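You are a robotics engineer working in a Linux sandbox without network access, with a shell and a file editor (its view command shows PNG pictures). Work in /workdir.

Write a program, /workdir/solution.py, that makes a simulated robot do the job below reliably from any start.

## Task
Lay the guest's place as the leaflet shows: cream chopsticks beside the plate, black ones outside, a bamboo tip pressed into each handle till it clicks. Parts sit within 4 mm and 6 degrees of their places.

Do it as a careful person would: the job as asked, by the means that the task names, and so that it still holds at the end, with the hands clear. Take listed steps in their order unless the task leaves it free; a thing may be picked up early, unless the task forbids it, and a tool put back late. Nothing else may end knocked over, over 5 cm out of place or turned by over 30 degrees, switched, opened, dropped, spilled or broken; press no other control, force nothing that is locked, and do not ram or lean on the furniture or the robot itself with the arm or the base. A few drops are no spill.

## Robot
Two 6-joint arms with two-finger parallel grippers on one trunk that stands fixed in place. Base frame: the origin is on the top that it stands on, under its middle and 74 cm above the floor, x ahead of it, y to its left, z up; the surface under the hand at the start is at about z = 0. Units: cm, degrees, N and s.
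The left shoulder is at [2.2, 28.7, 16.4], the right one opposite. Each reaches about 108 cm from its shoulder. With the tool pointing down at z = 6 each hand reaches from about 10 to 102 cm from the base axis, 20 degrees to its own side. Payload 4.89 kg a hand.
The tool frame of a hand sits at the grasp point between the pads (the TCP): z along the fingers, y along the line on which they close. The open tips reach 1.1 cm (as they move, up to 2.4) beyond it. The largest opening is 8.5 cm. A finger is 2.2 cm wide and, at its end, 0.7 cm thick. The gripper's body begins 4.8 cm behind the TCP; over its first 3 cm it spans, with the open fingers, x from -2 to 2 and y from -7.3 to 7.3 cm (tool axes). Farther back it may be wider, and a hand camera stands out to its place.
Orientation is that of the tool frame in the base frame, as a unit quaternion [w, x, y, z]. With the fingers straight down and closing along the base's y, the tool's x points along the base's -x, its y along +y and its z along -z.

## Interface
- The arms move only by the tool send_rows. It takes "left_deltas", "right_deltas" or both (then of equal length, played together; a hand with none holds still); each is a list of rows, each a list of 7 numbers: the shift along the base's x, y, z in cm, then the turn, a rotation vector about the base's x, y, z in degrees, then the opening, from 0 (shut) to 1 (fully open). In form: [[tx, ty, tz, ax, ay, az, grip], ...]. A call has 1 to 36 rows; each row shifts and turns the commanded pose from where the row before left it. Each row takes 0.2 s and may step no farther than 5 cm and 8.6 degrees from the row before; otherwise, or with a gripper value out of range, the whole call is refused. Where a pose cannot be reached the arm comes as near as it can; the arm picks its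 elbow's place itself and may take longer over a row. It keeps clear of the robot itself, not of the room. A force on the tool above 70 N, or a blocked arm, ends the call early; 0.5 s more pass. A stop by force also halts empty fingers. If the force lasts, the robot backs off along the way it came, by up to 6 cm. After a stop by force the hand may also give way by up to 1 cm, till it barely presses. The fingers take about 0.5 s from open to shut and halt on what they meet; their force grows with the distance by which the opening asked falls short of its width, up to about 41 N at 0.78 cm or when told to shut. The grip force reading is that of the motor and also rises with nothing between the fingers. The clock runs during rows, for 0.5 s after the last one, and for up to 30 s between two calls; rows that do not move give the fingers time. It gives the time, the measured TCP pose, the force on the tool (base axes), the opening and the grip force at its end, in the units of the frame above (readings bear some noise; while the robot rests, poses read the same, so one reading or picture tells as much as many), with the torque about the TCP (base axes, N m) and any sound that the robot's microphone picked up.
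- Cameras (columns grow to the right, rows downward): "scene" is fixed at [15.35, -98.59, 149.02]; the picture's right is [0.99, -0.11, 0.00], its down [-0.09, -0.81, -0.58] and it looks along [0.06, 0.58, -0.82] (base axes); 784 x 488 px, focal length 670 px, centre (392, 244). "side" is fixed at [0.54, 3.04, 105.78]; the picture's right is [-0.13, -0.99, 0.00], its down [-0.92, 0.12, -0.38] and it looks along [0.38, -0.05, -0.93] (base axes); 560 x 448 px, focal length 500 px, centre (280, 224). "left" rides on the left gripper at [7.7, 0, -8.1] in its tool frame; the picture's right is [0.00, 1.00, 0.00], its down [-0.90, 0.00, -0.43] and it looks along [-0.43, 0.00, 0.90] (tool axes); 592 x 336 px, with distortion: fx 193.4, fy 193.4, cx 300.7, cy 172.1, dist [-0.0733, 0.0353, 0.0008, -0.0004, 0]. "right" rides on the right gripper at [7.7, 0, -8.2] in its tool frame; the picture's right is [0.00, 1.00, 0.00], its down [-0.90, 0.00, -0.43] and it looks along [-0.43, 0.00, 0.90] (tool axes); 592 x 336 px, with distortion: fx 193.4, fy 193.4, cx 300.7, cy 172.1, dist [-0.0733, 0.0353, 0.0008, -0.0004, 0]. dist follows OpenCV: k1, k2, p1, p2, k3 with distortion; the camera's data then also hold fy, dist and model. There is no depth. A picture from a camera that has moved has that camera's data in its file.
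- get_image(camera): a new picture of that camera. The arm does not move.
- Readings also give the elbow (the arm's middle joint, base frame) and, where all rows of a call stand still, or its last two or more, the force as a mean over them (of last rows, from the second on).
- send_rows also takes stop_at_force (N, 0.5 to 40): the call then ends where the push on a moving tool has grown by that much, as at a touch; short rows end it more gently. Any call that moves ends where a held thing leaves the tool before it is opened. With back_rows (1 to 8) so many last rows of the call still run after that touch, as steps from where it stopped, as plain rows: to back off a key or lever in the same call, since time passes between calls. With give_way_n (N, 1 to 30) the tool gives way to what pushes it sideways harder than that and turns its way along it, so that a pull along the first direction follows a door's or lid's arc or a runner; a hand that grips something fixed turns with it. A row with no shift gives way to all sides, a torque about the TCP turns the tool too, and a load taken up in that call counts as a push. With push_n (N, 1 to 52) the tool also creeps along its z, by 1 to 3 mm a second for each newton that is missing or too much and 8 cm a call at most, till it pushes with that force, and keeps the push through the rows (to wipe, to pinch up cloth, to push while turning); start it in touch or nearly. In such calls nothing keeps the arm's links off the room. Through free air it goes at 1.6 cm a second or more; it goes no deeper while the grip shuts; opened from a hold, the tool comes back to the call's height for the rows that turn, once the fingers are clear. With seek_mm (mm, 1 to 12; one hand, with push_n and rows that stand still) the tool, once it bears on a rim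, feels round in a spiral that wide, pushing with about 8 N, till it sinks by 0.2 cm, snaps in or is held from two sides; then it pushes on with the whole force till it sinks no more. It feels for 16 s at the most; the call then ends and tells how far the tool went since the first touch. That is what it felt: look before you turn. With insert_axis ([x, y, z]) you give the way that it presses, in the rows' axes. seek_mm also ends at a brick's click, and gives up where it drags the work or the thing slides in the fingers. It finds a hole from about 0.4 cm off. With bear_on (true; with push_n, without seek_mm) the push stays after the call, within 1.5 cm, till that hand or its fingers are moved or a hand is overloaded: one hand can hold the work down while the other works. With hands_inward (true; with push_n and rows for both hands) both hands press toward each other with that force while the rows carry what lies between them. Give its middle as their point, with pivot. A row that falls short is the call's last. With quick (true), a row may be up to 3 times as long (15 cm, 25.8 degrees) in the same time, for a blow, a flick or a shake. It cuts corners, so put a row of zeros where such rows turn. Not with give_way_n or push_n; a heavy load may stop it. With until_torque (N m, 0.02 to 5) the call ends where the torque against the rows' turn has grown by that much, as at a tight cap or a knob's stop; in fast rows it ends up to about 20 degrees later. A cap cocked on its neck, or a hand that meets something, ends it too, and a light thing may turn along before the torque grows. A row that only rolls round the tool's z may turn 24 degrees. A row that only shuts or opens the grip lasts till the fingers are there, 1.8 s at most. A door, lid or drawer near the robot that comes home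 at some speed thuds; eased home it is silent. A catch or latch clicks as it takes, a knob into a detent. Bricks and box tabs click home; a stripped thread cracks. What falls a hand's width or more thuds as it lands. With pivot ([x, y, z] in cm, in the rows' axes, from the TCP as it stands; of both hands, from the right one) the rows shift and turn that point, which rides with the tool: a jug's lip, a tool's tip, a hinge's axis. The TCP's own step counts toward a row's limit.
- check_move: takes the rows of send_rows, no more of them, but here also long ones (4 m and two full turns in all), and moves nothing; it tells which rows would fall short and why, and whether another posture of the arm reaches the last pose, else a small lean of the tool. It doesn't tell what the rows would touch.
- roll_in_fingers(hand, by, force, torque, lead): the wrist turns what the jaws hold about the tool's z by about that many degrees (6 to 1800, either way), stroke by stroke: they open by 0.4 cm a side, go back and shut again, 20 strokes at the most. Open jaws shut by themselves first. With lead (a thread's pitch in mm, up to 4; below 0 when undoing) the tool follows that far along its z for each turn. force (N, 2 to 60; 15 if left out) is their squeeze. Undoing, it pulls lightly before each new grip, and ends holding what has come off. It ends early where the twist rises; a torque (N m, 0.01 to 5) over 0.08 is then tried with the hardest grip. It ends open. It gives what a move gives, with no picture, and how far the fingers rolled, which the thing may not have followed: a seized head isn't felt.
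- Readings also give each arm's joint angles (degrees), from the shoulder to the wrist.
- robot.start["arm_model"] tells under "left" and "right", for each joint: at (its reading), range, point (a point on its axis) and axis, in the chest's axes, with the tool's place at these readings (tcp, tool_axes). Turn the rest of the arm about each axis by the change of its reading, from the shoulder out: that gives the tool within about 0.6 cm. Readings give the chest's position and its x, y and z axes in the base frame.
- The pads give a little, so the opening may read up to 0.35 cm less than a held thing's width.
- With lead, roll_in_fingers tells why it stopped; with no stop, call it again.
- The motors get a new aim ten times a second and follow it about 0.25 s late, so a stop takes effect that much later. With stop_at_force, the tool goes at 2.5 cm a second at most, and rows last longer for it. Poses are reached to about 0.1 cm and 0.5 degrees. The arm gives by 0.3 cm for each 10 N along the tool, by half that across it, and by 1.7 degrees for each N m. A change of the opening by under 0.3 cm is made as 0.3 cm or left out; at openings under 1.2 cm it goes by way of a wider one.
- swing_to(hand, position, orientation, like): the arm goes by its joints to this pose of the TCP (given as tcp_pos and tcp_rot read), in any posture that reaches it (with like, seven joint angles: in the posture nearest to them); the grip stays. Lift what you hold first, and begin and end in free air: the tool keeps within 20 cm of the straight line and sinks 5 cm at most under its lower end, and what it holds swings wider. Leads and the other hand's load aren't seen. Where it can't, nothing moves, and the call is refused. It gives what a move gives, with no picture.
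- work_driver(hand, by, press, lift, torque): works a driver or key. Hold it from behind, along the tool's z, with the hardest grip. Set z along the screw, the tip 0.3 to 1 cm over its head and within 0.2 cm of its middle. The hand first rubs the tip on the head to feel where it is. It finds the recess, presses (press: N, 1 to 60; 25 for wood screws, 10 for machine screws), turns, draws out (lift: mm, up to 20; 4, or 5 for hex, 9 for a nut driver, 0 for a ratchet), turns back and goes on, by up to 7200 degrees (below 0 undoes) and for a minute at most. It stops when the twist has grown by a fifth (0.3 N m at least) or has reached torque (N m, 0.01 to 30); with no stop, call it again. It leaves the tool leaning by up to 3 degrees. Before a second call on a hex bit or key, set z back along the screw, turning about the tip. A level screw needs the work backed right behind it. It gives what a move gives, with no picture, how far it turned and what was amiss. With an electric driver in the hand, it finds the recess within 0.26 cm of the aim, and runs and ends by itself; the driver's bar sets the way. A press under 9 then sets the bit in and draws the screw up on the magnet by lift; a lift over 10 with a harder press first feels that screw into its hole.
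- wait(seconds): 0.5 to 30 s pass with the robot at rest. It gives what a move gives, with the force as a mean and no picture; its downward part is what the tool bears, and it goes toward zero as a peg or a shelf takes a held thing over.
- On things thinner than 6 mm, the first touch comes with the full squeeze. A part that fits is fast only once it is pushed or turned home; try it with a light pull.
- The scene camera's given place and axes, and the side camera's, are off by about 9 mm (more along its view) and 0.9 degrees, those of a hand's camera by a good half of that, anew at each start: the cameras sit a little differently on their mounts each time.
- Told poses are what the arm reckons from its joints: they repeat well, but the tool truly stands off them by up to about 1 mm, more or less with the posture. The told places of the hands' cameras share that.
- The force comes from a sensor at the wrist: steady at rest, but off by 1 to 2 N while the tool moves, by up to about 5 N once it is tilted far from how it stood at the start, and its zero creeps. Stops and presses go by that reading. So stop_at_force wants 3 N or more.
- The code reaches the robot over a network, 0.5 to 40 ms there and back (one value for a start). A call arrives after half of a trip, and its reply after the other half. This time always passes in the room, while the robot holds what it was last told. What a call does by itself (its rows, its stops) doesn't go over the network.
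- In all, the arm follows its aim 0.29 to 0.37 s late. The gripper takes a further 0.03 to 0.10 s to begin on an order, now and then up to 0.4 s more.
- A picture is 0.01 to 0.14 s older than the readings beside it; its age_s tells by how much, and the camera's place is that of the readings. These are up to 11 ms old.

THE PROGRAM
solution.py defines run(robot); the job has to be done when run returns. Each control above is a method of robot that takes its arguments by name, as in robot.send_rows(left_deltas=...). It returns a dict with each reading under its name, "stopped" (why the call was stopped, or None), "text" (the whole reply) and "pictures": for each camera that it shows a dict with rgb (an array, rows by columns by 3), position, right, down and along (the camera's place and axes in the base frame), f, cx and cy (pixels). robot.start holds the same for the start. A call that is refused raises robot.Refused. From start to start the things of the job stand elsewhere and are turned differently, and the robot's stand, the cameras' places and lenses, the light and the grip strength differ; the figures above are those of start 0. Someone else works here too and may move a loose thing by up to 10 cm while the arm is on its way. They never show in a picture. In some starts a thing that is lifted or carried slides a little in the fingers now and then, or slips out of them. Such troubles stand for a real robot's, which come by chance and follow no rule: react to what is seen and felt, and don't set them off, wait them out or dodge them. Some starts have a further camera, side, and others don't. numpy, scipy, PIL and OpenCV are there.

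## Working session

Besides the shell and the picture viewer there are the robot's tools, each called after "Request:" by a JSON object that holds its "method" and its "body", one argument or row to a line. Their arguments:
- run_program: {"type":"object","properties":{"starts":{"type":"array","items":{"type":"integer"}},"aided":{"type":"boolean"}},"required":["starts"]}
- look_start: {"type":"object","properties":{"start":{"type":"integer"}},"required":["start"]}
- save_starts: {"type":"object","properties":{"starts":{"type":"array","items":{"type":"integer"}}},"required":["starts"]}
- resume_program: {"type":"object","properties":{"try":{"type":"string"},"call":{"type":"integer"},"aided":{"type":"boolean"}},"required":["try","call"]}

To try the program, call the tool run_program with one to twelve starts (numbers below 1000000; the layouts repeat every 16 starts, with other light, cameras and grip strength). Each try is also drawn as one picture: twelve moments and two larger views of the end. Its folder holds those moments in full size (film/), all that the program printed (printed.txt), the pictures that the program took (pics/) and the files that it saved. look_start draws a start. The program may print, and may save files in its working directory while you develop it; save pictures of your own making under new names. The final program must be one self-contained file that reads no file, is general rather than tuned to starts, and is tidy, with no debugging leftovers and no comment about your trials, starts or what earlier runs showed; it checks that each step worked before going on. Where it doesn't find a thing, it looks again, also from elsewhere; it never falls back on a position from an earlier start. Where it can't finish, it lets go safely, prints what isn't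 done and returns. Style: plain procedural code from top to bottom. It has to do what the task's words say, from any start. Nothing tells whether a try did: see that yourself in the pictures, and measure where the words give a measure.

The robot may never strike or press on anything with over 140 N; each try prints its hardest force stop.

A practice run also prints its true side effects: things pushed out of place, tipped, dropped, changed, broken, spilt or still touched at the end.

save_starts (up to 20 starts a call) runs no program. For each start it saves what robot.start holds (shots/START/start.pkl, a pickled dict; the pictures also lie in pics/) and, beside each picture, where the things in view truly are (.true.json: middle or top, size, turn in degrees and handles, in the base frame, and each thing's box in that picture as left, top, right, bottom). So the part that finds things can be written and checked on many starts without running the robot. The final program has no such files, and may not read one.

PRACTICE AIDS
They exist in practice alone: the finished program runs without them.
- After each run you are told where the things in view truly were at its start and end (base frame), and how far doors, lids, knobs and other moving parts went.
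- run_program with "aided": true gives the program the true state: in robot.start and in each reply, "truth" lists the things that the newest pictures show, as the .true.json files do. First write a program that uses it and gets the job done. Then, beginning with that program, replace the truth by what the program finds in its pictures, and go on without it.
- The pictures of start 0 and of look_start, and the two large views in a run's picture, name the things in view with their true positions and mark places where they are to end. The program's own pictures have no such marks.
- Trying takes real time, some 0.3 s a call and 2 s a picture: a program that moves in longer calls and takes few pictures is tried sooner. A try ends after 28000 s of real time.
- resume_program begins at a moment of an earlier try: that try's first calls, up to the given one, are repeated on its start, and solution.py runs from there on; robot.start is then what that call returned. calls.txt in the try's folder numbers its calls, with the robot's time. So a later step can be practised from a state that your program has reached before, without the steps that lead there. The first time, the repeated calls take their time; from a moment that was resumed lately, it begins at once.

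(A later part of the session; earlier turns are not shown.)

Request:
{"method": "run_program", "body": {
  "starts": [16000,17009,18002,19011,20004,21013,22006,23015],
  "aided": false
}}

```text
start 16000: the program ran to its end; ended at 670 s after 453 calls; force stops 0; side effects: none; picture: runs/045_start16000/film.png
truly, at the start (base frame, cm): lacquer place board middle [30.2, 3.4, 0.7], turned -86.0 degrees; chopstick rest middle [26.2, 43.2, 1.4], turned -93.0 degrees; bone plate middle [43.0, 39.0, 1.7], turned -93.0 degrees; handleless cup middle [30.4, 32.0, 3.1], turned -93.0 degrees; cream chopstick handle middle [25.9, -22.2, 2.2], turned -87.0 degrees; cream chopstick handle middle [26.2, -27.2, 2.2], turned -87.0 degrees; black chopstick handle middle [26.4, -32.2, 2.2], turned -87.0 degrees; black chopstick handle middle [26.7, -37.2, 2.2], turned -87.0 degrees; bamboo tip middle [41.0, -21.5, 2.0], turned -87.0 degrees; bamboo tip middle [41.2, -26.5, 2.0], turned -87.0 degrees; bamboo tip middle [41.5, -31.4, 2.0], turned -87.0 degrees; bamboo tip middle [41.7, -36.5, 2.0], turned -87.0 degrees; place setting leaflet middle [58.6, 3.5, 13.3], turned -90.0 degrees; chopstick tray middle [32.2, -29.4, 1.1], turned -87.0 degrees; china tray middle [37.0, 39.4, 0.7], turned -93.0 degrees
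truly, at the end (base frame, cm): lacquer place board middle [30.0, 3.6, 0.7], turned -86.0 degrees; chopstick rest middle [36.1, -4.3, 1.9], turned -86.0 degrees; bone plate middle [24.6, 11.1, 2.2], turned -22.0 degrees; handleless cup middle [37.6, 12.0, 3.6], turned -97.0 degrees; cream chopstick handle middle [28.1, -0.3, 2.0], turned -87.0 degrees; cream chopstick handle middle [28.2, -2.8, 2.0], turned -86.0 degrees; black chopstick handle middle [28.6, -6.7, 2.0], turned -87.0 degrees; black chopstick handle middle [28.8, -9.3, 2.0], turned -86.0 degrees; bamboo tip middle [39.2, 0.4, 2.8], turned -85.0 degrees; bamboo tip middle [39.3, -2.1, 2.8], turned -85.0 degrees; bamboo tip middle [39.7, -6.0, 2.8], turned -88.0 degrees; bamboo tip middle [39.9, -8.5, 2.8], turned -79.0 degrees; china tray middle [37.0, 39.4, 0.7], turned -93.0 degrees; red napkin middle [51.5, -83.9, 2.3], its own corners [[47.6, -81.2, 0.1], [51.3, -93.6, 0.1], [55.8, -82.3, 3.9], [54.8, -72.1, 0.4]], 18% lying open; chopstick tray middle [32.2, -29.3, 1.1], turned -87.0 degrees
The place is laid.

start 17009: the program ran to its end; ended at 655 s after 435 calls; force stops 0; side effects: none; picture: runs/045_start17009/film.png
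truly, at the start (base frame, cm): lacquer place board middle [30.3, -0.5, 0.7], turned -13.0 degrees; chopstick rest middle [28.5, 39.3, 1.4], turned -97.0 degrees; bone plate middle [45.0, 34.1, 1.7], turned -97.0 degrees; handleless cup middle [31.9, 27.8, 3.1], turned -97.0 degrees; cream chopstick handle middle [30.0, -24.7, 2.2], turned -88.0 degrees; cream chopstick handle middle [30.1, -29.7, 2.2], turned -88.0 degrees; black chopstick handle middle [30.3, -34.7, 2.2], turned -88.0 degrees; black chopstick handle middle [30.4, -39.7, 2.2], turned -88.0 degrees; bamboo tip middle [45.1, -24.4, 2.0], turned -88.0 degrees; bamboo tip middle [45.2, -29.4, 2.0], turned -88.0 degrees; bamboo tip middle [45.4, -34.3, 2.0], turned -89.0 degrees; bamboo tip middle [45.5, -39.4, 2.0], turned -88.0 degrees; place setting leaflet middle [64.0, -3.4, 13.3], turned -89.0 degrees; chopstick tray middle [36.2, -32.1, 1.1], turned -88.0 degrees; china tray middle [39.0, 34.9, 0.7], turned -97.0 degrees
truly, at the end (base frame, cm): lacquer place board middle [30.4, -0.3, 0.7], turned -13.0 degrees; chopstick rest middle [39.7, 3.3, 1.9], turned -13.0 degrees; bone plate middle [21.7, -3.3, 2.2], turned -51.0 degrees; handleless cup middle [24.6, 9.4, 3.6], turned -108.0 degrees; cream chopstick handle middle [33.6, -3.2, 2.0], turned -13.0 degrees; cream chopstick handle middle [36.1, -3.8, 2.0], turned -13.0 degrees; black chopstick handle middle [39.8, -4.6, 2.0], turned -13.0 degrees; black chopstick handle middle [42.3, -5.3, 2.0], turned -13.0 degrees; bamboo tip middle [36.0, 7.6, 2.8], turned -11.0 degrees; bamboo tip middle [38.6, 7.1, 2.8], turned -11.0 degrees; bamboo tip middle [42.3, 6.2, 2.8], turned -14.0 degrees; bamboo tip middle [44.7, 5.5, 2.8], turned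 -11.0 degrees; china tray middle [39.0, 34.9, 0.7], turned -97.0 degrees; chopstick tray middle [36.2, -32.1, 1.1], turned -89.0 degrees
The place is laid.

start 18002: the program ran to its end; ended at 700 s after 481 calls; force stops 0; side effects: none; picture: runs/045_start18002/film.png
truly, at the start (base frame, cm): lacquer place board middle [37.6, 9.5, 0.7], turned -90.0 degrees; chopstick rest middle [25.4, 44.8, 1.4], turned -88.0 degrees; bone plate middle [42.5, 42.2, 1.7], turned -88.0 degrees; handleless cup middle [30.6, 34.0, 3.1], turned -88.0 degrees; cream chopstick handle middle [30.8, -14.9, 2.2], turned -91.0 degrees; cream chopstick handle middle [30.7, -19.9, 2.2], turned -91.0 degrees; black chopstick handle middle [30.6, -24.9, 2.2], turned -91.0 degrees; black chopstick handle middle [30.5, -29.9, 2.2], turned -91.0 degrees; bamboo tip middle [45.9, -15.3, 2.0], turned -91.0 degrees; bamboo tip middle [45.8, -20.3, 2.0], turned -91.0 degrees; bamboo tip middle [45.7, -25.2, 2.0], turned -91.0 degrees; bamboo tip middle [45.6, -30.3, 2.0], turned -91.0 degrees; place setting leaflet middle [65.3, 10.9, 13.3], turned -93.0 degrees; chopstick tray middle [36.6, -22.6, 1.1], turned -91.0 degrees; china tray middle [36.5, 42.0, 0.7], turned -88.0 degrees
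truly, at the end (base frame, cm): lacquer place board middle [37.6, 9.5, 0.7], turned -90.0 degrees; chopstick rest middle [43.2, 1.2, 1.9], turned -90.0 degrees; bone plate middle [32.6, 17.2, 2.2], turned -20.0 degrees; handleless cup middle [45.7, 17.3, 3.6], turned -90.0 degrees; cream chopstick handle middle [35.5, 5.8, 2.0], turned -90.0 degrees; cream chopstick handle middle [35.4, 3.1, 2.0], turned -90.0 degrees; black chopstick handle middle [35.5, -0.7, 2.0], turned -90.0 degrees; black chopstick handle middle [35.4, -3.3, 2.0], turned -90.0 degrees; bamboo tip middle [46.7, 5.8, 2.8], turned -88.0 degrees; bamboo tip middle [46.6, 3.1, 2.8], turned -88.0 degrees; bamboo tip middle [46.6, -0.7, 2.8], turned -92.0 degrees; bamboo tip middle [46.5, -3.3, 2.8], turned -88.0 degrees; china tray middle [36.5, 42.0, 0.7], turned -88.0 degrees; red napkin middle [56.5, -78.9, 2.3], its own corners [[52.6, -76.2, 0.1], [56.3, -88.6, 0.1], [60.8, -77.3, 3.9], [59.8, -67.1, 0.4]], 18% lying open
The place is laid.

start 19011: the program ran to its end; ended at 716 s after 479 calls; force stops 0; side effects: none; picture: runs/045_start19011/film.png
truly, at the start (base frame, cm): lacquer place board middle [32.2, 3.7, 0.7], turned -91.0 degrees; chopstick rest middle [24.0, 40.5, 1.4], turned -84.0 degrees; bone plate middle [41.2, 39.0, 1.7], turned -84.0 degrees; handleless cup middle [29.9, 30.0, 3.1], turned -84.0 degrees; cream chopstick handle middle [24.8, -21.7, 2.2], turned -90.0 degrees; cream chopstick handle middle [24.8, -26.7, 2.2], turned -90.0 degrees; black chopstick handle middle [24.9, -31.7, 2.2], turned -90.0 degrees; black chopstick handle middle [24.9, -36.7, 2.2], turned -90.0 degrees; bamboo tip middle [39.9, -21.6, 2.0], turned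 -89.0 degrees; bamboo tip middle [39.9, -26.6, 2.0], turned -89.0 degrees; bamboo tip middle [40.0, -31.5, 2.0], turned -90.0 degrees; bamboo tip middle [40.0, -36.6, 2.0], turned -89.0 degrees; place setting leaflet middle [60.8, -0.2, 13.3], turned -89.0 degrees; china tray middle [35.2, 38.4, 0.7], turned -84.0 degrees; chopstick tray middle [30.8, -29.1, 1.1], turned -90.0 degrees
truly, at the end (base frame, cm): lacquer place board middle [32.2, 3.7, 0.7], turned -91.0 degrees; chopstick rest middle [37.6, -4.6, 1.9], turned -91.0 degrees; bone plate middle [27.4, 11.5, 2.2], turned -21.0 degrees; handleless cup middle [40.5, 11.4, 3.6], turned -84.0 degrees; cream chopstick handle middle [29.9, 0.1, 2.0], turned -91.0 degrees; cream chopstick handle middle [29.9, -2.5, 2.0], turned -91.0 degrees; black chopstick handle middle [29.8, -6.4, 2.0], turned -91.0 degrees; black chopstick handle middle [29.8, -9.0, 2.0], turned -91.0 degrees; bamboo tip middle [41.0, -0.1, 2.8], turned -90.0 degrees; bamboo tip middle [41.0, -2.7, 2.8], turned -89.0 degrees; bamboo tip middle [40.9, -6.6, 2.8], turned -92.0 degrees; bamboo tip middle [40.9, -9.1, 2.8], turned -89.0 degrees; china tray middle [35.3, 38.4, 0.7], turned -84.0 degrees; red napkin middle [51.5, -83.9, 2.3], its own corners [[47.6, -81.2, 0.1], [51.3, -93.6, 0.1], [55.8, -82.3, 3.9], [54.8, -72.1, 0.4]], 18% lying open; chopstick tray middle [30.8, -29.0, 1.1], turned -90.0 degrees
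The place is laid.

start 20004: the program ran to its end; ended at 655 s after 438 calls; force stops 0; side effects: none; picture: runs/045_start20004/film.png
truly, at the start (base frame, cm): lacquer place board middle [31.0, 4.3, 0.7], turned -92.0 degrees; chopstick rest middle [23.6, 42.5, 1.4], turned -91.0 degrees; bone plate middle [40.6, 39.0, 1.7], turned -91.0 degrees; handleless cup middle [28.3, 31.4, 3.1], turned -91.0 degrees; cream chopstick handle middle [26.3, -20.2, 2.2], turned -92.0 degrees; cream chopstick handle middle [26.2, -25.2, 2.2], turned -92.0 degrees; black chopstick handle middle [26.0, -30.2, 2.2], turned -92.0 degrees; black chopstick handle middle [25.8, -35.2, 2.2], turned -92.0 degrees; bamboo tip middle [41.4, -20.8, 2.0], turned -92.0 degrees; bamboo tip middle [41.2, -25.8, 2.0], turned -92.0 degrees; bamboo tip middle [41.1, -30.7, 2.0], turned -92.0 degrees; bamboo tip middle [40.9, -35.8, 2.0], turned -92.0 degrees; place setting leaflet middle [61.1, -0.7, 13.3], turned -90.0 degrees; chopstick tray middle [32.0, -27.9, 1.1], turned -92.0 degrees; china tray middle [34.6, 39.1, 0.7], turned -91.0 degrees
truly, at the end (base frame, cm): lacquer place board middle [30.9, 4.2, 0.7], turned -92.0 degrees; chopstick rest middle [36.1, -4.2, 1.9], turned -92.0 degrees; bone plate middle [26.4, 12.2, 2.2], turned -28.0 degrees; handleless cup middle [39.4, 11.7, 3.6], turned -92.0 degrees; cream chopstick handle middle [28.4, 0.7, 2.0], turned -93.0 degrees; cream chopstick handle middle [28.3, -2.0, 2.0], turned -92.0 degrees; black chopstick handle middle [28.2, -5.8, 2.0], turned -92.0 degrees; black chopstick handle middle [28.1, -8.4, 2.0], turned -92.0 degrees; bamboo tip middle [39.5, 0.2, 2.7], turned -91.0 degrees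; bamboo tip middle [39.4, -2.4, 2.7], turned -91.0 degrees; bamboo tip middle [39.3, -6.3, 2.7], turned -94.0 degrees; bamboo tip middle [39.2, -8.9, 2.7], turned -91.0 degrees; china tray middle [34.6, 39.1, 0.7], turned -91.0 degrees; red napkin middle [51.5, -83.9, 2.3], its own corners [[47.6, -81.2, 0.1], [51.3, -93.6, 0.1], [55.8, -82.3, 3.9], [54.8, -72.1, 0.4]], 18% lying open; chopstick tray middle [32.0, -28.1, 1.1], turned -92.0 degrees
The place is laid.

start 21013: the program ran to its end; ended at 746 s after 518 calls; force stops 0; side effects: none; picture: runs/045_start21013/film.png
truly, at the start (base frame, cm): lacquer place board middle [33.0, 2.5, 0.7], turned -91.0 degrees; chopstick rest middle [20.5, 37.2, 1.4], turned -87.0 degrees; bone plate middle [37.6, 34.9, 1.7], turned -87.0 degrees; handleless cup middle [25.9, 26.5, 3.1], turned -87.0 degrees; cream chopstick handle middle [27.1, -21.0, 2.2], turned -90.0 degrees; cream chopstick handle middle [27.1, -26.0, 2.2], turned -90.0 degrees; black chopstick handle middle [27.1, -31.0, 2.2], turned -90.0 degrees; black chopstick handle middle [27.1, -36.0, 2.2], turned -90.0 degrees; bamboo tip middle [42.3, -21.0, 2.0], turned -90.0 degrees; bamboo tip middle [42.3, -26.0, 2.0], turned -90.0 degrees; bamboo tip middle [42.3, -31.0, 2.0], turned -90.0 degrees; bamboo tip middle [42.3, -36.0, 2.0], turned -90.0 degrees; place setting leaflet middle [61.0, 1.5, 13.3], turned -90.0 degrees; chopstick tray middle [33.1, -28.5, 1.1], turned -90.0 degrees
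truly, at the end (base frame, cm): lacquer place board middle [33.0, 2.5, 0.7], turned -91.0 degrees; chopstick rest middle [38.5, -5.8, 1.9], turned -91.0 degrees; bone plate middle [28.2, 10.3, 2.2], turned -111.0 degrees; handleless cup middle [41.2, 10.2, 3.6], turned -86.0 degrees; cream chopstick handle middle [30.8, -1.2, 2.0], turned -91.0 degrees; cream chopstick handle middle [30.7, -3.9, 2.0], turned -91.0 degrees; black chopstick handle middle [30.7, -7.7, 2.0], turned -91.0 degrees; black chopstick handle middle [30.6, -10.3, 2.0], turned -91.0 degrees; bamboo tip middle [42.0, -1.4, 2.8], turned -89.0 degrees; bamboo tip middle [41.8, -4.0, 2.7], turned -89.0 degrees; bamboo tip middle [41.8, -7.8, 2.8], turned -92.0 degrees; bamboo tip middle [41.8, -10.4, 2.8], turned -89.0 degrees; china tray middle [31.6, 34.6, 0.7], turned -87.0 degrees; red napkin middle [51.5, -83.9, 2.3], its own corners [[47.6, -81.2, 0.1], [51.3, -93.6, 0.1], [55.8, -82.3, 3.9], [54.8, -72.1, 0.4]], 18% lying open; chopstick tray middle [33.1, -28.5, 1.1], turned -90.0 degrees
The place is laid.

start 22006: the program ran to its end; ended at 755 s after 519 calls; force stops 0; side effects: none; picture: runs/045_start22006/film.png
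truly, at the start (base frame, cm): lacquer place board middle [37.2, 3.3, 0.7], turned -94.0 degrees; chopstick rest middle [25.7, 41.5, 1.4], turned -88.0 degrees; bone plate middle [42.8, 39.1, 1.7], turned -88.0 degrees; handleless cup middle [31.0, 30.8, 3.1], turned -88.0 degrees; cream chopstick handle middle [32.1, -21.8, 2.2], turned -90.0 degrees; cream chopstick handle middle [32.1, -26.8, 2.2], turned -90.0 degrees; black chopstick handle middle [32.1, -31.8, 2.2], turned -90.0 degrees; black chopstick handle middle [32.1, -36.8, 2.2], turned -90.0 degrees; bamboo tip middle [47.2, -21.8, 2.0], turned -90.0 degrees; bamboo tip middle [47.2, -26.8, 2.0], turned -90.0 degrees; bamboo tip middle [47.2, -31.7, 2.0], turned -90.0 degrees; bamboo tip middle [47.2, -36.8, 2.0], turned -90.0 degrees; place setting leaflet middle [63.6, 3.5, 13.3], turned -90.0 degrees; chopstick tray middle [38.0, -29.3, 1.1], turned -90.0 degrees; china tray middle [36.8, 38.8, 0.7], turned -88.0 degrees
truly, at the end (base frame, cm): lacquer place board middle [37.4, 3.4, 0.7], turned -94.0 degrees; chopstick rest middle [42.3, -5.2, 1.9], turned -95.0 degrees; bone plate middle [33.2, 11.5, 2.2], turned 56.0 degrees; handleless cup middle [46.0, 10.5, 3.6], turned -90.0 degrees; cream chopstick handle middle [34.8, -0.1, 2.0], turned -94.0 degrees; cream chopstick handle middle [34.8, -2.7, 2.0], turned -94.0 degrees; black chopstick handle middle [34.6, -6.5, 2.0], turned -94.0 degrees; black chopstick handle middle [34.4, -9.1, 2.0], turned -94.0 degrees; bamboo tip middle [45.9, -0.9, 2.7], turned -92.0 degrees; bamboo tip middle [45.9, -3.5, 2.8], turned -93.0 degrees; bamboo tip middle [45.7, -7.3, 2.8], turned -95.0 degrees; bamboo tip middle [45.4, -9.9, 2.8], turned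 -93.0 degrees; china tray middle [36.8, 38.8, 0.7], turned -88.0 degrees; red napkin middle [56.5, -83.8, 2.3], its own corners [[52.6, -81.2, 0.1], [56.3, -93.6, 0.1], [60.9, -82.3, 3.9], [59.9, -72.1, 0.4]], 18% lying open; chopstick tray middle [38.0, -29.3, 1.1], turned -90.0 degrees
The place is laid.

start 23015: the program ran to its end; ended at 746 s after 498 calls; force stops 0; side effects: none; picture: runs/045_start23015/film.png
truly, at the start (base frame, cm): lacquer place board middle [31.0, 9.2, 0.7], turned 169.0 degrees; chopstick rest middle [26.2, 46.3, 1.4], turned -94.0 degrees; bone plate middle [42.9, 41.9, 1.7], turned -94.0 degrees; handleless cup middle [30.2, 35.0, 3.1], turned -94.0 degrees; cream chopstick handle middle [30.1, -16.1, 2.2], turned -87.0 degrees; cream chopstick handle middle [30.4, -21.1, 2.2], turned -87.0 degrees; black chopstick handle middle [30.6, -26.1, 2.2], turned -87.0 degrees; black chopstick handle middle [30.9, -31.1, 2.2], turned -87.0 degrees; bamboo tip middle [45.2, -15.4, 2.0], turned -87.0 degrees; bamboo tip middle [45.5, -20.4, 2.0], turned -87.0 degrees; bamboo tip middle [45.7, -25.3, 2.0], turned -87.0 degrees; bamboo tip middle [46.0, -30.4, 2.0], turned -87.0 degrees; place setting leaflet middle [65.6, 11.0, 13.3], turned -94.0 degrees; chopstick tray middle [36.4, -23.3, 1.1], turned -87.0 degrees; china tray middle [36.9, 42.3, 0.7], turned -94.0 degrees
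truly, at the end (base frame, cm): lacquer place board middle [31.0, 9.2, 0.7], turned 169.0 degrees; chopstick rest middle [21.9, 5.4, 1.9], turned -12.0 degrees; bone plate middle [39.7, 12.4, 2.2], turned -111.0 degrees; handleless cup middle [37.0, -0.3, 3.6], turned -109.0 degrees; cream chopstick handle middle [27.8, 12.1, 2.0], turned 169.0 degrees; cream chopstick handle middle [25.3, 12.6, 2.0], turned 168.0 degrees; black chopstick handle middle [21.5, 13.4, 2.0], turned 169.0 degrees; black chopstick handle middle [19.0, 14.0, 2.0], turned 169.0 degrees; bamboo tip middle [25.6, 1.2, 2.8], turned 170.0 degrees; bamboo tip middle [23.0, 1.7, 2.8], turned 170.0 degrees; bamboo tip middle [19.3, 2.5, 2.8], turned 167.0 degrees; bamboo tip middle [16.8, 3.0, 2.8], turned 170.0 degrees; china tray middle [36.9, 42.3, 0.7], turned -94.0 degrees; red napkin middle [56.5, -78.9, 2.3], its own corners [[52.6, -76.2, 0.1], [56.3, -88.6, 0.1], [60.8, -77.3, 3.9], [59.8, -67.1, 0.4]], 18% lying open
The place is laid.
```

```bash
cd /workdir/dev; cat meas.py; python meas.py <<E
16000 30.0 3.6 -86 36.1 -4.3 24.6 11.1 37.6 12.0 28.1 -0.3 28.2 -2.8 28.6 -6.7 28.8 -9.3 39.2 0.4 39.3 -2.1 39.7 -6.0 39.9 -8.5
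17009 30.4 -0.3 -13 39.7 3.3 21.7 -3.3 24.6 9.4 33.6 -3.2 36.1 -3.8 39.8 -4.6 42.3 -5.3 36.0 7.6 38.6 7.1 42.3 6.2 44.7 5.5
18002 37.6 9.5 -90 43.2 1.2 32.6 17.2 45.7 17.3 35.5 5.8 35.4 3.1 35.5 -0.7 35.4 -3.3 46.7 5.8 46.6 3.1 46.6 -0.7 46.5 -3.3
19011 32.2 3.7 -91 37.6 -4.6 27.4 11.5 40.5 11.4 29.9 0.1 29.9 -2.5 29.8 -6.4 29.8 -9.0 41.0 -0.1 41.0 -2.7 40.9 -6.6 40.9 -9.1
20004 30.9 4.2 -92 36.1 -4.2 26.4 12.2 39.4 11.7 28.4 0.7 28.3 -2.0 28.2 -5.8 28.1 -8.4 39.5 0.2 39.4 -2.4 39.3 -6.3 39.2 -8.9
21013 33.0 2.5 -91 38.5 -5.8 28.2 10.3 41.2 10.2 30.8 -1.2 30.7 -3.9 30.7 -7.7 30.6 -10.3 42.0 -1.4 41.8 -4.0 41.8 -7.8 41.8 -10.4
22006 37.4 3.4 -94 42.3 -5.2 33.2 11.5 46.0 10.5 34.8 -0.1 34.8 -2.7 34.6 -6.5 34.4 -9.1 45.9 -0.9 45.9 -3.5 45.7 -7.3 45.4 -9.9
23015 31.0 9.2 169 21.9 5.4 39.7 12.4 37.0 -0.3 27.8 12.1 25.3 12.6 21.5 13.4 19.0 14.0 25.6 1.2 23.0 1.7 19.3 2.5 16.8 3.0
E
ls /workdir/runs/045_start16000; cat /workdir/runs/045_start16000/printed.txt; ls /workdir/runs/045_start16000/film
```

```text
import numpy as np, sys
# line: start  board x y yaw | rest x y | plate | cup | 4 handles | 4 tips
G=np.array([(8.2,5.47),(-7.76,-4.79),(-7.76,8.18)]+[(u,-2.2) for u in (3.7,6.3,10.1,12.7)]+[(u,8.92) for u in (3.7,6.3,10.1,12.7)])
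for line in sys.stdin:
    a=[float(x) for x in line.replace(',',' ').split()]
    if not a: continue
    b=np.array(a[1:3]); P=np.array(a[4:]).reshape(-1,2)
    def err(y):
        c,s=np.cos(np.radians(y)),np.sin(np.radians(y)); return (P-b)@np.array([[c,-s],[s,c]])-G
    e=np.linalg.norm(err(a[3]),axis=1); w=max(np.linalg.norm(err(a[3]+d),axis=1).max() for d in (-.5,.5))
    print(int(a[0]),'mm',np.round(10*e,1),'max %.1f (%.1f if the rounded board turn is off by 0.5 deg)'%(10*e.max(),10*w))
16000 mm [1.2 1.2 0.9 0.7 0.6 1.1 1.3 1.4 0.5 1.8 1.3] max 1.8 (2.4 if the rounded board turn is off by 0.5 deg)
17009 mm [1.4 1.  0.8 1.2 0.8 1.3 0.2 0.4 1.4 1.  0.9] max 1.4 (2.2 if the rounded board turn is off by 0.5 deg)
18002 mm [1.6 2.2 0.9 1.  1.  1.4 1.  1.8 1.3 1.3 1. ] max 2.2 (3.0 if the rounded board turn is off by 0.5 deg)
19011 mm [0.7 1.5 0.9 0.7 0.6 0.5 0.5 0.8 0.6 0.6 0.5] max 1.5 (2.3 if the rounded board turn is off by 0.5 deg)
20004 mm [0.2 0.8 0.6 2.1 1.8 1.5 1.6 1.9 1.9 1.9 2. ] max 2.1 (3.3 if the rounded board turn is off by 0.5 deg)
21013 mm [1.7 1.5 1.4 0.8 1.4 1.6 1.4 1.5 0.5 0.7 1.1] max 1.7 (2.5 if the rounded board turn is off by 0.5 deg)
22006 mm [0.4 0.4 1.2 1.5 0.5 1.  0.8 1.4 0.4 1.1 0.2] max 1.5 (2.1 if the rounded board turn is off by 0.5 deg)
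23015 mm [0.1 1.7 0.6 0.4 0.8 1.1 2.2 0.8 1.3 1.5 1.4] max 2.2 (3.3 if the rounded board turn is off by 0.5 deg)
calls.txt
film
film.png
pics
printed.txt
solution.py
The place is laid.
00_0s.png
01_27s.png
02_55s.png
03_102s.png
04_149s.png
05_192s.png
06_226s.png
07_283s.png
08_351s.png
09_438s.png
10_544s.png
11_670s.png
```

View /workdir/runs/045_start16000/film.png

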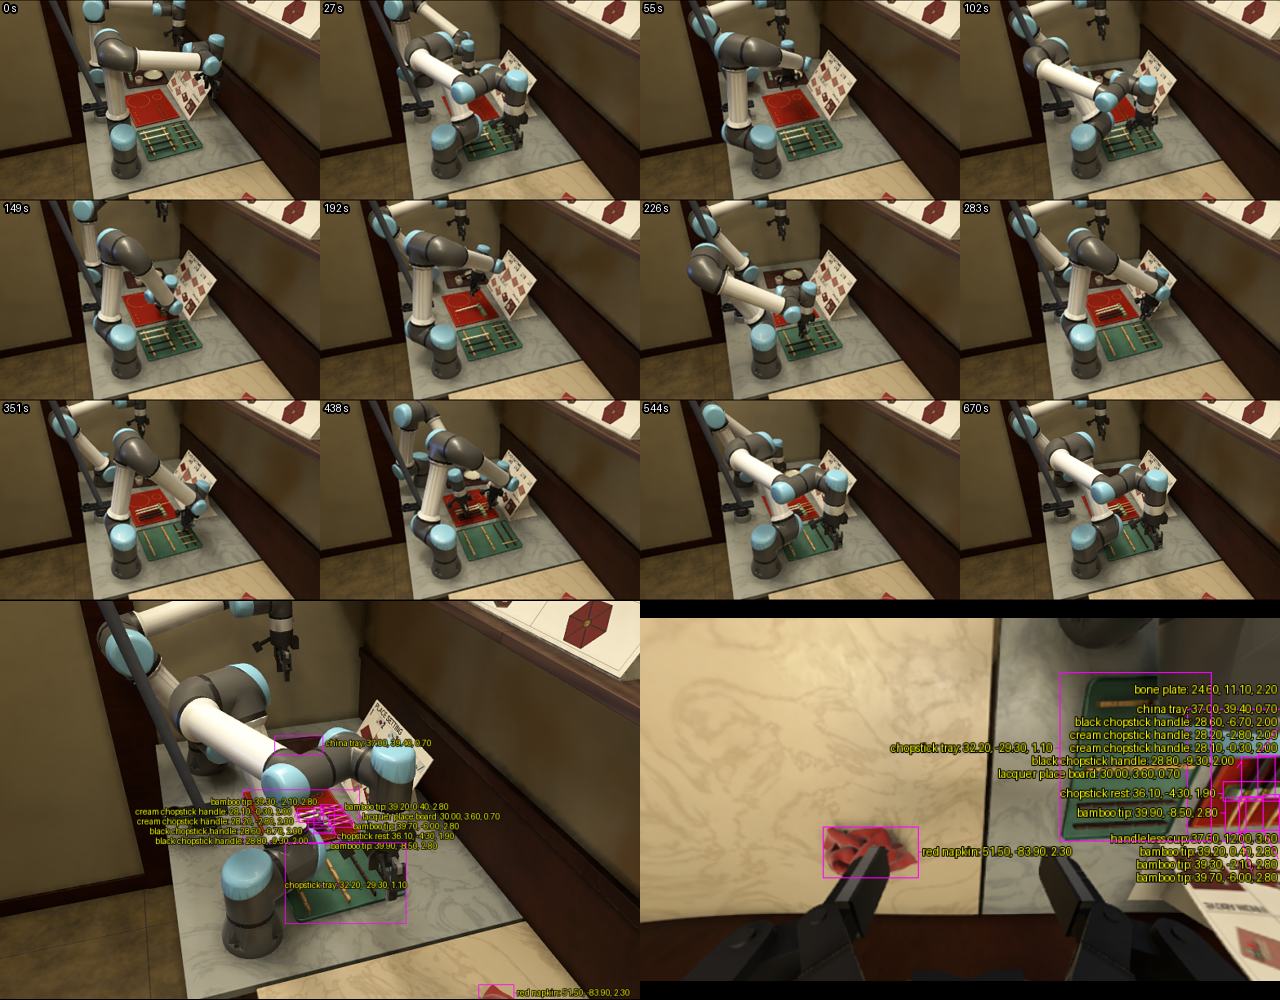

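```bash
sed -n 420,860p /workdir/solution.py
```

```text
            flank = side * np.array([eye[2], -eye[1]]) / np.hypot(eye[1], eye[2])
            shade = [0, 0.16 * abs(flank[1])]  # its dark underside makes it look higher from aside
            edges += [(x, *flank * np.interp(x, *TIP_RADII) + shade, *forth, 1) for x in np.arange(-4.0, 4.1, 0.3)]
            cap = np.array([side * (length - 0.2), 0, 0])
            across = np.cross(eye - cap, cap) / np.linalg.norm(np.cross(eye - cap, cap))
            out = np.cross(across, eye - cap) / np.linalg.norm(eye - cap)
            edges += [(*cap + 0.2 * out + y * across, *across, 3) for y in (-0.03, -0.01, 0.01, 0.03)]
            continue
        if kind == "rest":
            sides = [(end * x, side * 1.07, z, *forth, 1) for end in (-1, 1) for x, z in REST_PROFILE]
            ends = [(side * 5.92, y, height, *over, 3) for y in (-0.6, 0.0, 0.6)]
            edges += [(side * x, y, height, *over, 0) for x in NOTCH_EDGES for y in (-0.6, 0.0, 0.6)]
        else:
            sides = [(x, side * 0.42, height, *forth, x < FERRULE) for x in [*np.arange(-7.8, 6.8, 0.65), *np.arange(7.0, 8.2, 0.22)]]
            ends = [(side * 8.2 + 0.02, y, height, *over, 3 * (side < 0)) for y in (-0.18, -0.06, 0.06, 0.18)]
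            x, z, count = FERRULE_EDGES[kind]
            edges += [(x, side * y, z, 0, 1, 0, kind == "cream") for y in np.linspace(0.01, 0.25, count)]
        for top, face_shows in ((sides, side * eye[1] > width + 0.1 * eye[2]), (ends, side * eye[0] > length + 0.1 * eye[2])):
            edges += [(*edge[:6], 0) for edge in top] + [(*edge[:2], -height, *edge[3:]) for edge in top[::2]] if face_shows else top
    edges = np.array(edges, float)
    return edges[:, :3] - np.outer(edges[:, 2] > 0, ROUNDING[kind] * UP), edges[:, 3:6], edges[:, 6]


def edges_in(view, kind, place):
    """The thing's edges in the view: their pixels, outward normals and weights, how far the pixels move
    for each unit of displacement, and the pixels to a centimetre there."""
    points, tangents, weights = outline(kind, to_thing(place, view.at))
    seen = in_sight(view, to_base(place, points)) & ~screened(view, to_base(place, points))
    points, tangents = points[seen], tangents[seen]
    pixels, normals = crossings(view, to_base(place, points), tangents @ thing_axes(place).T)
    rates = np.array([project(view, to_base(displaced(place, *step), points)) - pixels for step in 0.01 * np.eye(5)]) * 100
    return SimpleNamespace(pixels=pixels, normals=normals, weights=weights[seen], rates=rates, along=points[:, 0],
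                           scale=view.focal[0] / np.linalg.norm(to_base(place, points) - view.at, axis=1))


def standing_out(view, kind, place, trials, width):
    """For each trial displacement, how clearly the thing's colour ends within the width of its outline, plus how
    strong the picture's edges are there (each from 0 to 1)."""
    edges = edges_in(view, kind, place)
    if len(edges.pixels) < 12:
        return np.zeros(len(trials))
    pixels = edges.pixels + np.tensordot(trials, edges.rates, 1)
    outward = edges.normals * np.maximum(width * edges.scale, 1.0)[:, None]
    step = sample(layers(view, kind), pixels - outward) - sample(layers(view, kind), pixels + outward)
    contrast = np.abs(step[..., 1]) + np.abs(step[..., 2]) + np.abs(step[..., 3])
    contrast = np.average(contrast / (contrast + 60), 1, np.maximum(edges.weights, 1))
    return contrast + (np.average(step[..., 0] / 255, 1, edges.weights) if np.count_nonzero(edges.weights) > 7 else contrast / 2)


def match(views, kind, place, slack, effort=1.0):
    """The place, within the slack (along, left, up, yaw, slope), at which the thing stands out best in the views.
    Of two places that look alike, the nearer wins."""
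    dice = np.random.default_rng(0)
    for count, share, width in ((2500 * np.count_nonzero(slack), 1.0, 0.2), (3000, 0.4, 0.12), (2000, 0.15, 0.06)):
        trials = dice.uniform(-1, 1, (int(count * effort), 5)) * slack * share
        trials[0] = 0
        scores = sum(standing_out(view, kind, place, trials, width) for view in views) - 0.05 * np.hypot(*trials[:, :2].T)
        place = displaced(place, *trials[scores.argmax()])
    return place


def trace_edges(view, edges, reach):
    """How many pixels outside the outline the picture's edges lie, and how far each is to be trusted (0 to 1)."""
    slopes = ndimage.gaussian_filter1d(profiles(view.rgb, edges.pixels, edges.normals), 3.0, axis=1, order=1)
    offsets, strength = peaks(4 * np.linalg.norm(slopes, axis=2), reach)
    return offsets, np.sqrt(np.clip((strength - 1.5) / 6, 0, 1))


def refine(views, kind, place, slack):
    """Fits the place to the edges in the pictures, to a fraction of a pixel; the outline may look a little swollen or shrunk."""
    free = np.flatnonzero(slack)
    for reach in (2.0, 1.25):
        rates, offsets = [np.zeros((0, len(free) + 1))], [np.zeros(0)]
        for view in views:
            edges = edges_in(view, kind, place)
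            if len(edges.pixels):
                found, trust = trace_edges(view, edges, reach)
                rates.append(np.c_[np.sum(edges.rates[free] * edges.normals, 2).T, edges.weights > 0] * trust[:, None])
                offsets.append(found * trust)
        rates, offsets = np.vstack(rates), np.concatenate(offsets)
        fit = least_squares(lambda step: np.r_[softened(rates @ step - offsets, 0.5), 0.3 * step / np.r_[slack[free], 0.5]],
                            np.zeros(len(free) + 1))
        place = displaced(place, *np.clip(fit.x[:-1] @ np.eye(5)[free], -slack, slack))
    return place


def clarity(view, kind, place):
    """How clearly the thing shows there, by its colour and its edges: 0.6 to 1.5 if it does."""
    return standing_out(view, kind, place, np.zeros((1, 5)), 0.18)[0]


def fit_thing(views, kind, place, slack):
    """The thing's place, within about the slack (along, left, up, yaw, slope) of the given one."""
    slack = np.array(slack, float)
    if kind in RIMS:
        slack[1], slack[3:] = slack[0], 0
    return refine(views, kind, match(views, kind, place, slack), slack)


# ---------------------------------------------------------------- searching

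def likeness_at(view, kind, points):
    return sample(layers(view, kind), project(view, points))[..., 0] / 255 * in_sight(view, points)


def outside(kind, place, points):
    """How far the points lie outside the thing's footprint, and whether they lie beyond one of its ends."""
    length, width, _, radius = SHAPES[kind]
    along, across = np.abs(np.moveaxis(to_thing(place, points), -1, 0)[:2])
    return np.hypot(np.maximum(along - length, 0), np.maximum(across - width, 0)) - radius, along > length


def search(view, kind, free):
    """Yields rough places, the likeliest first, where the view may show a thing of the kind on the free ground."""
    length, width, top, radius = SHAPES[kind]
    ground = likeness_at(view, kind, GROUND + (STORED[kind] + top) * UP).astype(np.float32)
    if kind in STICKS:  # broad patches, such as shadows, are not thin things
        ground = cv2.morphologyEx(ground, cv2.MORPH_TOPHAT, np.ones((9, 9)))
    span = CELL * np.arange(-(cells := int((np.hypot(length, width) + radius + 1) / CELL)), cells + 1)
    patch = np.stack(np.meshgrid(span, span, [0.0], indexing="ij"), -1)[:, :, 0]
    best, yaws = np.zeros(ground.shape), np.zeros(ground.shape)
    for yaw in range(0, 180, 4) if length else (0,):
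        gap, beyond = outside(kind, displaced(ORIGIN, yaw=yaw), patch)
        body, band = gap <= 0, ((gap > 0.1) & (gap < 0.7)) * (1 + beyond * length / (width + 1))
        score = cv2.filter2D(ground, -1, (body / body.sum() - band / band.sum()).astype(np.float32))
        yaws[score > best] = yaw
        best = np.maximum(best, score)
    best *= free & in_sight(view, GROUND)
    while best.max() > 0.12:
        cell = np.unravel_index(best.argmax(), best.shape)
        place = np.r_[GROUND[cell][:2], STORED[kind], yaws[cell], 0.0]
        best[outside(kind, place, GROUND)[0] < 1.2] = 0
        if showing([view], kind, place):
            yield place


def showing(views, kind, place):
    """The three nearest views that have the whole of a thin thing in sight, or most of another."""
    share = 0.93 if kind in STICKS else 0.7
    whole = [view for view in views if in_sight(view, to_base(place, outline(kind, to_thing(place, view.at))[0])).mean() > share]
    return sorted(whole, key=lambda view: np.linalg.norm(view.at - place[:3]))[:3]


def ferrule(views, kind, place):
    """How much yellower a handle looks where the place has its ferrule than just behind that."""
    patches = np.array([to_base(place, [(FERRULE + middle + x, y, 0.3) for x in np.linspace(-0.4, 0.4, 5) for y in np.linspace(-0.2, 0.2, 7)])
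                        for middle in (-0.9, 0.7)])
    colours = [sample(layers(view, kind), project(view, patches)) + 8 for view in views if in_sight(view, patches).all()]
    return max((np.diff(np.log(colour[..., 2] / colour[..., 3]).mean(1))[0] for colour in colours), default=0.0)


def taper(view, place):
    """By how many pixels a tip narrows more towards its point than the place would have it."""
    edges = edges_in(view, "tip", place)
    offsets, trust = trace_edges(view, edges, 2.0)
    thick, thin = (trust * (np.abs(edges.along - middle) < 1.3) for middle in (-1.7, 2.6))
    return offsets @ thick / (thick.sum() + 1) - offsets @ thin / (thin.sum() + 1)


def facing(views, kind, place):
    """Above zero if a handle or a tip points the way that the place has it, below zero if it lies the other way round."""
    ways = (place, turned_about(place))
    if kind == "tip":
        return sum(taper(view, ways[0]) - taper(view, ways[1]) for view in showing(views, kind, place))
    return ferrule(views, kind, ways[0]) - ferrule(views, kind, ways[1])


def doubt(views, kind, place):
    """What speaks against a long thing being there: a handle that has no ferrule, or another that runs on past its ends."""
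    length, _, height, _ = SHAPES[kind]
    if kind in HANDLES:
        return 3 * max(0.4 - ferrule(views, kind, place), 0)
    beyond = np.array([to_base(place, [(end * (length + x), 0, height) for x in np.linspace(0.4, 2.0, 9)]) for end in (-1, 1)])
    return np.mean([likeness_at(view, kind, beyond).mean(1).max() for view in showing(views, kind, place)] or [1]) if length else 0.0


def confirmed(views, kind, place):
    """Fits a thing at any height near the place, to two or more views. Gives how surely it is there, and where."""
    near = showing(views, kind, place)
    if len(near) < 2:
        return 0.0, place
    place = fit_thing(near, kind, place, (1.5, 1.2, 1.8, 4, 8 * (kind in STICKS)))
    if kind in STICKS and facing(views, kind, place) < 0:
        place = fit_thing(near, kind, turned_about(place), (1.0, 0.5, 0.8, 2, 4))
    return np.mean(sorted(clarity(view, kind, place) for view in near)[-2:]) - doubt(views, kind, place), place


def find_things(views, kind, count, free):
    """The places of up to that many things of the kind on the free ground."""
    rough, found = [], []
    for view in views:
        for place in islice(search(view, kind, free), count + 4):
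            for start in (place, turned_about(place)) if kind in STICKS else (place,):
                fit = match([view], kind, start, np.array([1.5, 0.6, 0, 4, 0]), 0.3)
                rough.append((clarity(view, kind, fit) - doubt(views, kind, fit), fit))
    for score, place in sorted(rough, key=lambda entry: -entry[0])[:12 * count]:
        if score > 0.35 and all(outside(kind, known, place[None, :3])[0][0] > 1.0 for _, known in found):
            score, place = confirmed(views, kind, place)
            on_ground = free.flat[np.linalg.norm(GROUND - place[:3], axis=2).argmin()] and 0 < place[2] < STORED[kind] + 1.5
            if score > SURE[kind] and on_ground and all(outside(kind, known, place[None, :3])[0][0] > 0.3 for _, known in found):
                found.append((score, place))
    return [place for _, place in sorted(found, key=lambda entry: -entry[0])[:count]]


def search_board(view, covered, yaws):
    """The rough place at which the board's gold lines best match the fine lines on red in the picture."""
    gold = view.rgb[..., 1] - view.rgb[..., 2]
    ridges = np.clip(cv2.GaussianBlur(gold, (0, 0), 0.8) - cv2.GaussianBlur(gold, (0, 0), 2.5), 0, 4)
    ridges *= ndimage.maximum_filter(layers(view, "board")[..., 0], 7) / 255
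    ground = sample(ridges, project(view, GROUND + BOARD_TOP * UP)) * in_sight(view, GROUND + BOARD_TOP * UP)
    ground = cv2.GaussianBlur(ground, (0, 0), 1.5)
    matches = []
    for yaw in yaws:
        template = np.zeros((181, 181), np.float32)
        template[tuple(np.round(to_base(displaced(ORIGIN, yaw=yaw), gold_lines(covered)[0])[:, :2].T / CELL).astype(int) + 90)] = 1
        score = cv2.filter2D(ground, -1, template / template.sum(), borderType=cv2.BORDER_CONSTANT)
        matches.append((score.max(), *GROUND[np.unravel_index(score.argmax(), score.shape)][:2], BOARD_TOP, yaw, 0.0))
    return np.array(max(matches)[1:])


def table_grey(views, board):
    """The colour of the table round the board."""
    ring = to_base(board, [(u, v, -BOARD_TOP) for u in range(-20, 21) for v in range(-17, 18) if abs(u) > 18 or abs(v) > 15])
    return np.median(np.vstack([sample(view.rgb, project(view, ring))[in_sight(view, ring)] for view in views]), 0)


def find_leaflet(view, board):
    """The leaflet's foot: the long edge behind the board at which the grey table turns to white paper."""
    line = np.outer(np.arange(-19, 19.1, 0.5), [0, 1, 0])
    feet = [np.array([x, board[1], 0, yaw, 0]) for x in np.arange(board[0] + 15, 70, CELL) for yaw in range(-8, 9)]
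    near, far = (likeness_at(view, "cream", np.array([to_base(foot, line + [step, 0, 0]) for foot in feet])) for step in (-0.6, 0.6))
    return feet[np.median(far - near, 1).argmax()]


# ---------------------------------------------------------------- keeping clear

def hand_balls(hand, pose, jaws):
    """Balls (x, y, z, radius) that cover the fingers, the gripper, its camera and the wrist."""
    half = jaws / 2
    finger = [(x * (1.1 - r), half + r, FINGER_REACH - back, r) for x in (-1, 0, 1) for back, r in ((0.4, 0.36), (1.45, 0.68), (2.6, 0.68))]
    finger += [(0, half + 1.2, -1.4, 1.1), (0, 0.7 * half + 2.3, -3.6, 1.5), (0, 0.2 * half + 4.5, -6.6, 1.9)]
    balls = np.array([(x, side * y, z, r) for x, y, z, r in finger for side in (-1, 1)]
                     + [(0, 0, -8, 3.4), (0, 0, -13, 4.4), (0, 0, -19, 4.4), (8.2, 0, -9.5, 2.8), (5, 0, -12, 2.8)], float)
    balls[:, :3] = pose[:3] + balls[:, :3] @ tool_axes(pose).T
    return np.vstack([balls, np.c_[wrist_joints(hand, pose), [5.5] * 3]])


def thing_balls(kind, place):
    length, _, height, radius = SHAPES[kind]
    size = min(height, 1.2)
    ring = [heading(angle) * (radius - size) + (size - height) * UP for angle in range(0, 360, 20)]
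    points = to_base(place, ring if radius else np.outer(np.linspace(-length, length, 15), [1, 0, 0]))
    return np.c_[points, np.full(len(points), size)]


def whole(part):
    """The part, with the tip that sits in it."""
    return [part, part.mate] if part.mate and part.mate.clicked else [part]


def part_balls(part, place):
    return np.vstack([thing_balls(each.kind, displaced(place, along)) for each, along in zip(whole(part), (0, SEATED))])


def gap_to(balls, place, shape):
    out = np.maximum(np.abs(to_thing(place, balls[:, :3])) - shape[:3], 0)
    return np.min(np.hypot(np.maximum(np.hypot(out[:, 0], out[:, 1]) - shape[3], 0), out[:, 2]) - balls[:, 3])


def clearance(job, balls, ignored=()):
    """The least distance from the balls to the leaflet, the walls, the camera pole and the parts."""
    boxes = job.fixtures + [(part.place, SHAPES[part.kind]) for part in job.parts
                            if part.place is not None and not any(part is other for other in ignored)]
    return min((gap_to(balls, *box) for box in boxes), default=np.inf)


def has_room(job, hand, pose, jaws, ignored):
    """Whether the hand fits there: the fingers by a hair, all the rest by a good margin."""
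    balls = hand_balls(hand, pose, jaws)
    balls[:, 3] += np.where(balls[:, 3] > 1, 0.8, 0.1)
    span = np.linalg.norm(wrist_joints(hand, pose)[2] - shoulder(hand))
    return 15 < span < 80 and clearance(job, balls, ignored) > 0


def free_at(job, hand, pose, beside):
    """Whether the hand and its load are in free air at the pose; if asked, the load must be beside tall things, not over them."""
    balls, load = hand_balls(hand, pose, reading(job, hand, "width")), job.load[hand]
    held = whole(load.part) if load else []
    if load:
        cargo = part_balls(load.part, riding(load.part.place, load.pose, pose))
        if beside and clearance(job, np.minimum(cargo, [np.inf, np.inf, 5.0, np.inf]), held) < 0.3:
            return False
        balls = np.vstack([balls, cargo])
    return np.min(balls[:, 2] - balls[:, 3]) > 3.2 and clearance(job, balls, held) > 0.8


def paths(job, hand, end, style):
    """Yields the free paths up, across and down to the pose, the lowest first. By style, they take a load round
    tall things (first along its own length, if need be), go straight, or make a detour by the hand's own side."""
    start, load = job.aim[hand], job.load[hand]
    for height in (6, 8, 10, 13, 17, 22, 30, 40):
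        rise, fall = (moved(pose, max(height - pose[2], 0) * UP) for pose in (start, end))
        if style == "detour":
            ways = [[rise, *(moved(pose, np.r_[38, 30 * SIDE[hand], pose[2]] - pose[:3]) for pose in (rise, fall)), fall]]
        else:
            slanted = [backed(pose, max(height - pose[2], 0) / -tool_axes(pose)[2, 2]) for pose in (start, end)]
            ways = [[rise, fall], [rise, np.r_[38.0, (rise + fall)[1:] / 2], fall], slanted]
        if style == "round":
            along = heading(load.part.place[3])
            ways.append([rise, moved(rise, 20 * along * np.sign(along @ (end - start)[:3])), fall])
        for way in ways if height >= min(start[2], end[2], 40) - 4 else ():
            if all(free_at(job, hand, pose, style == "round") for leg in zip(way, way[1:]) for pose in np.linspace(*leg, 20)):
                yield way + [end]


def travel(job, hand, *poses):
    """Goes to the first of the poses to which there is a clear way."""
    loaded = job.load[hand] is not None
    for pose in poses:
        for style in ["round"] * loaded + ["straight", "detour"]:
            for path in islice(paths(job, hand, unwound(hand, pose), style), 6):
                if reachable(job, (hand, path)):
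                    return go(job, hand, *path, **({"step": 2.0, "turn": 5.0} if loaded else {}))
    raise Setback(f"the {hand} hand has no clear way")


def look_from(job, hand, poses, jaws=JAWS):
    """A view from the first of the poses that the hand can get to, with its fingers opened out of the way."""
    travel(job, hand, *(pose for pose in poses if has_room(job, hand, pose, jaws, [])))
    set_jaws(job, hand, jaws)
    return look(job, hand)


def park(job, hand, high=False):
    pose = np.array([40.0, 10, 55, 0, 0, 0]) if high and hand == "left" else HOME[hand]
    if np.linalg.norm(job.aim[hand][:3] - pose[:3]) > 1:
        travel(job, hand, pose)


def other(hand):
    return HANDS[hand == "left"]


# ---------------------------------------------------------------- grasps, as poses about a part's middle

def pinch(along, below, tilt, yaw=0.0, roll=0.0):
    """Grips a long part from above, with the fingers' lowest corner that far below its middle."""
    depth = FINGER_REACH - (below - FINGER_HALF * abs(np.sin(np.radians(tilt)))) / np.cos(np.radians(tilt))
    axes = Rotation.from_euler("x", roll, degrees=True).as_matrix() @ tool_axes([0, 0, 0, yaw, tilt, 0])
    return backed(pose_of([along, 0, 0], axes), depth)


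def rim_pinch(direction, side):
    """Grips the plate's rim from that direction, with one finger under it and one inside."""
    point = 6.9 * heading(direction) + 1.1 * UP - 1.4 * heading(direction, 38)
    return backed(np.r_[point, direction + 90 * side, 0, 52 * side], 2.4)


def grasps(kind, exact):
    """The ways to grip a part, the best first. A rest that need not be set down exactly may also be gripped askew."""
    if kind == "rest":
        square = [(0, 25, 0), (3.2, 25, 0), (3.2, 45, 0), (0, 8, 0)]
        askew = [(along, 25, roll * side) for roll in (10, 18) for along in (0, 3.2) for side in (1, -1)]
        return [pinch(along * sign, 0.35 - abs(roll) / 80, tilt, yaw, roll)
                for along, tilt, roll in square + askew * (not exact) for sign, yaw in ((1, 0), (-1, 180))]
    if kind in HANDLES:
        return [pinch(along, 0.45, tilt, yaw) for along in (0, 2.5, -2.5) for yaw in (0, 180) for tilt in (8, 22, -8)]
    if kind == "cup":
        return [np.array([0, 0, 1.2, yaw, tilt, 0]) for tilt in (0, 15) for yaw in (0, -45, 45, -90, 90, -135, 135, 180)]
    return [rim_pinch(direction, side) for direction in range(-180, 180, 20) for side in (1, -1)]


def tip_grasps(tip):
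    """The ways to grip a tip: slanted on its tray, nearly upright if it may lie flat, and elsewhere along it after a setback."""
    along = (0.35, 0.35, 1.9, -0.6)[tip.setbacks % 4]
    slanted = [pinch(along, 1.05, tilt, 0, roll) for tilt in (20, 10) for roll in (0, 18, -18)]
    upright = [pinch(along, 0.7, 6, 0, roll) for roll in (0, 10, -10)]
    return slanted + upright if tip.place[2] == STORED["tip"] and not tip.setbacks else upright + slanted


def usable(job, hand, grasp, part, place):
    """The hand's poses before and at this grip of the part, if there is room for both."""
    pose = carried(grasp, ORIGIN, place)
    poses = [backed(pose, 4.5), pose]
    return poses if all(has_room(job, hand, p, OPENING[part.kind], [part, part.mate]) for p in poses) else None


def target(job, goal, turn=0.0):
    u, v, height, yaw, slope = goal
    return np.r_[to_base(job.board, [u, v, height]), job.board[3] + yaw + turn, slope]


def plan_carry(job, part, goal):
    """Picks the hand, the grasp and, for a part that looks the same turned, its turn on the board.

    After setbacks with the part, it goes on to the next best ways.
    """
    turns = {"rest": (0, 180), "cup": range(0, 360, 45), "plate": range(0, 360, 20)}.get(part.kind, (0,))
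    for hand in HANDS if part.kind in RIMS else HANDS[::-1]:
        park(job, other(hand), high=part.place[1] > 25)
        set_jaws(job, hand, OPENING[part.kind])
        options = []
        for rank, grasp in enumerate(grasps(part.kind, goal is part.goal)):
            take = usable(job, hand, grasp, part, part.place)
            for turn in turns if take else ():
                leave = usable(job, hand, grasp, part, target(job, goal, turn))
                if leave:
                    swing = abs(unwound(hand, take[1])[3] - unwound(hand, leave[1])[3])
                    stray = sum(np.hypot(*(backed(p[1], 24)[:2] - job.board[:2])) for p in (take, leave))
                    path = [backed(take[1], 10), take[1], moved(take[1], 2 * UP), moved(leave[1], 10 * UP), leave[1], backed(leave[1], 10)]
                    options.append((swing / 60 + (stray / 8 if part.kind == "plate" else rank), grasp, turn, path))
        options.sort(key=lambda option: option[0])
        best = list(islice((option for option in options[:50] if reachable(job, (hand, option[3]))), 1 + part.setbacks // 2))
        if best:
            return hand, *best[-1][1:3]
    raise Setback(f"no hand can take the {part.name}")


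def joining_place(job, spot):
    """Where a handle that lies at this spot is held for the joining."""
    place = target(job, spot)
    return moved(place, (BOARD_TOP + JOINING_HEIGHT - displaced(place, SEATED)[2]) * UP)


def spare_spots(job, part):
    """Spots on the board's free half, turned to suit the arms, that have room for the part, and for a handle's tip."""
    spots = [(-7, v, SHAPES[part.kind][2], yaw - job.board[3], 0) for yaw in (-90, -45, 0) for v in (0, 5, -7.5)]
    spans = (0, SEATED) if part.mate else (0,)
    return [spot for spot in spots if all(
        clearance(job, thing_balls(part.kind, displaced(target(job, spot), along)), [part]) > 2 for along in spans)]


def plan_joining(job, tip):
    """Picks the spot for the joining, the hand that brings the tip, its grasp, its pose for the push on the tip's point,
    and the other hand's hold on the handle. The spot is the handle's own place, unless that keeps leading to setbacks."""
    handle = tip.mate
    holds = [pinch(-2.5, 0.45, -8), pinch(-2.5, 0.55, -20), pinch(-2.5, 0.55, 22, 180), pinch(-4.5, 0.55, -25)]
    for spot in [handle.goal] * (tip.setbacks < 3) + spare_spots(job, handle):
        place = joining_place(job, spot)
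        for hand in HANDS if 35 < wrap(place[3]) < 170 else HANDS[::-1]:
            helper = other(hand)
```

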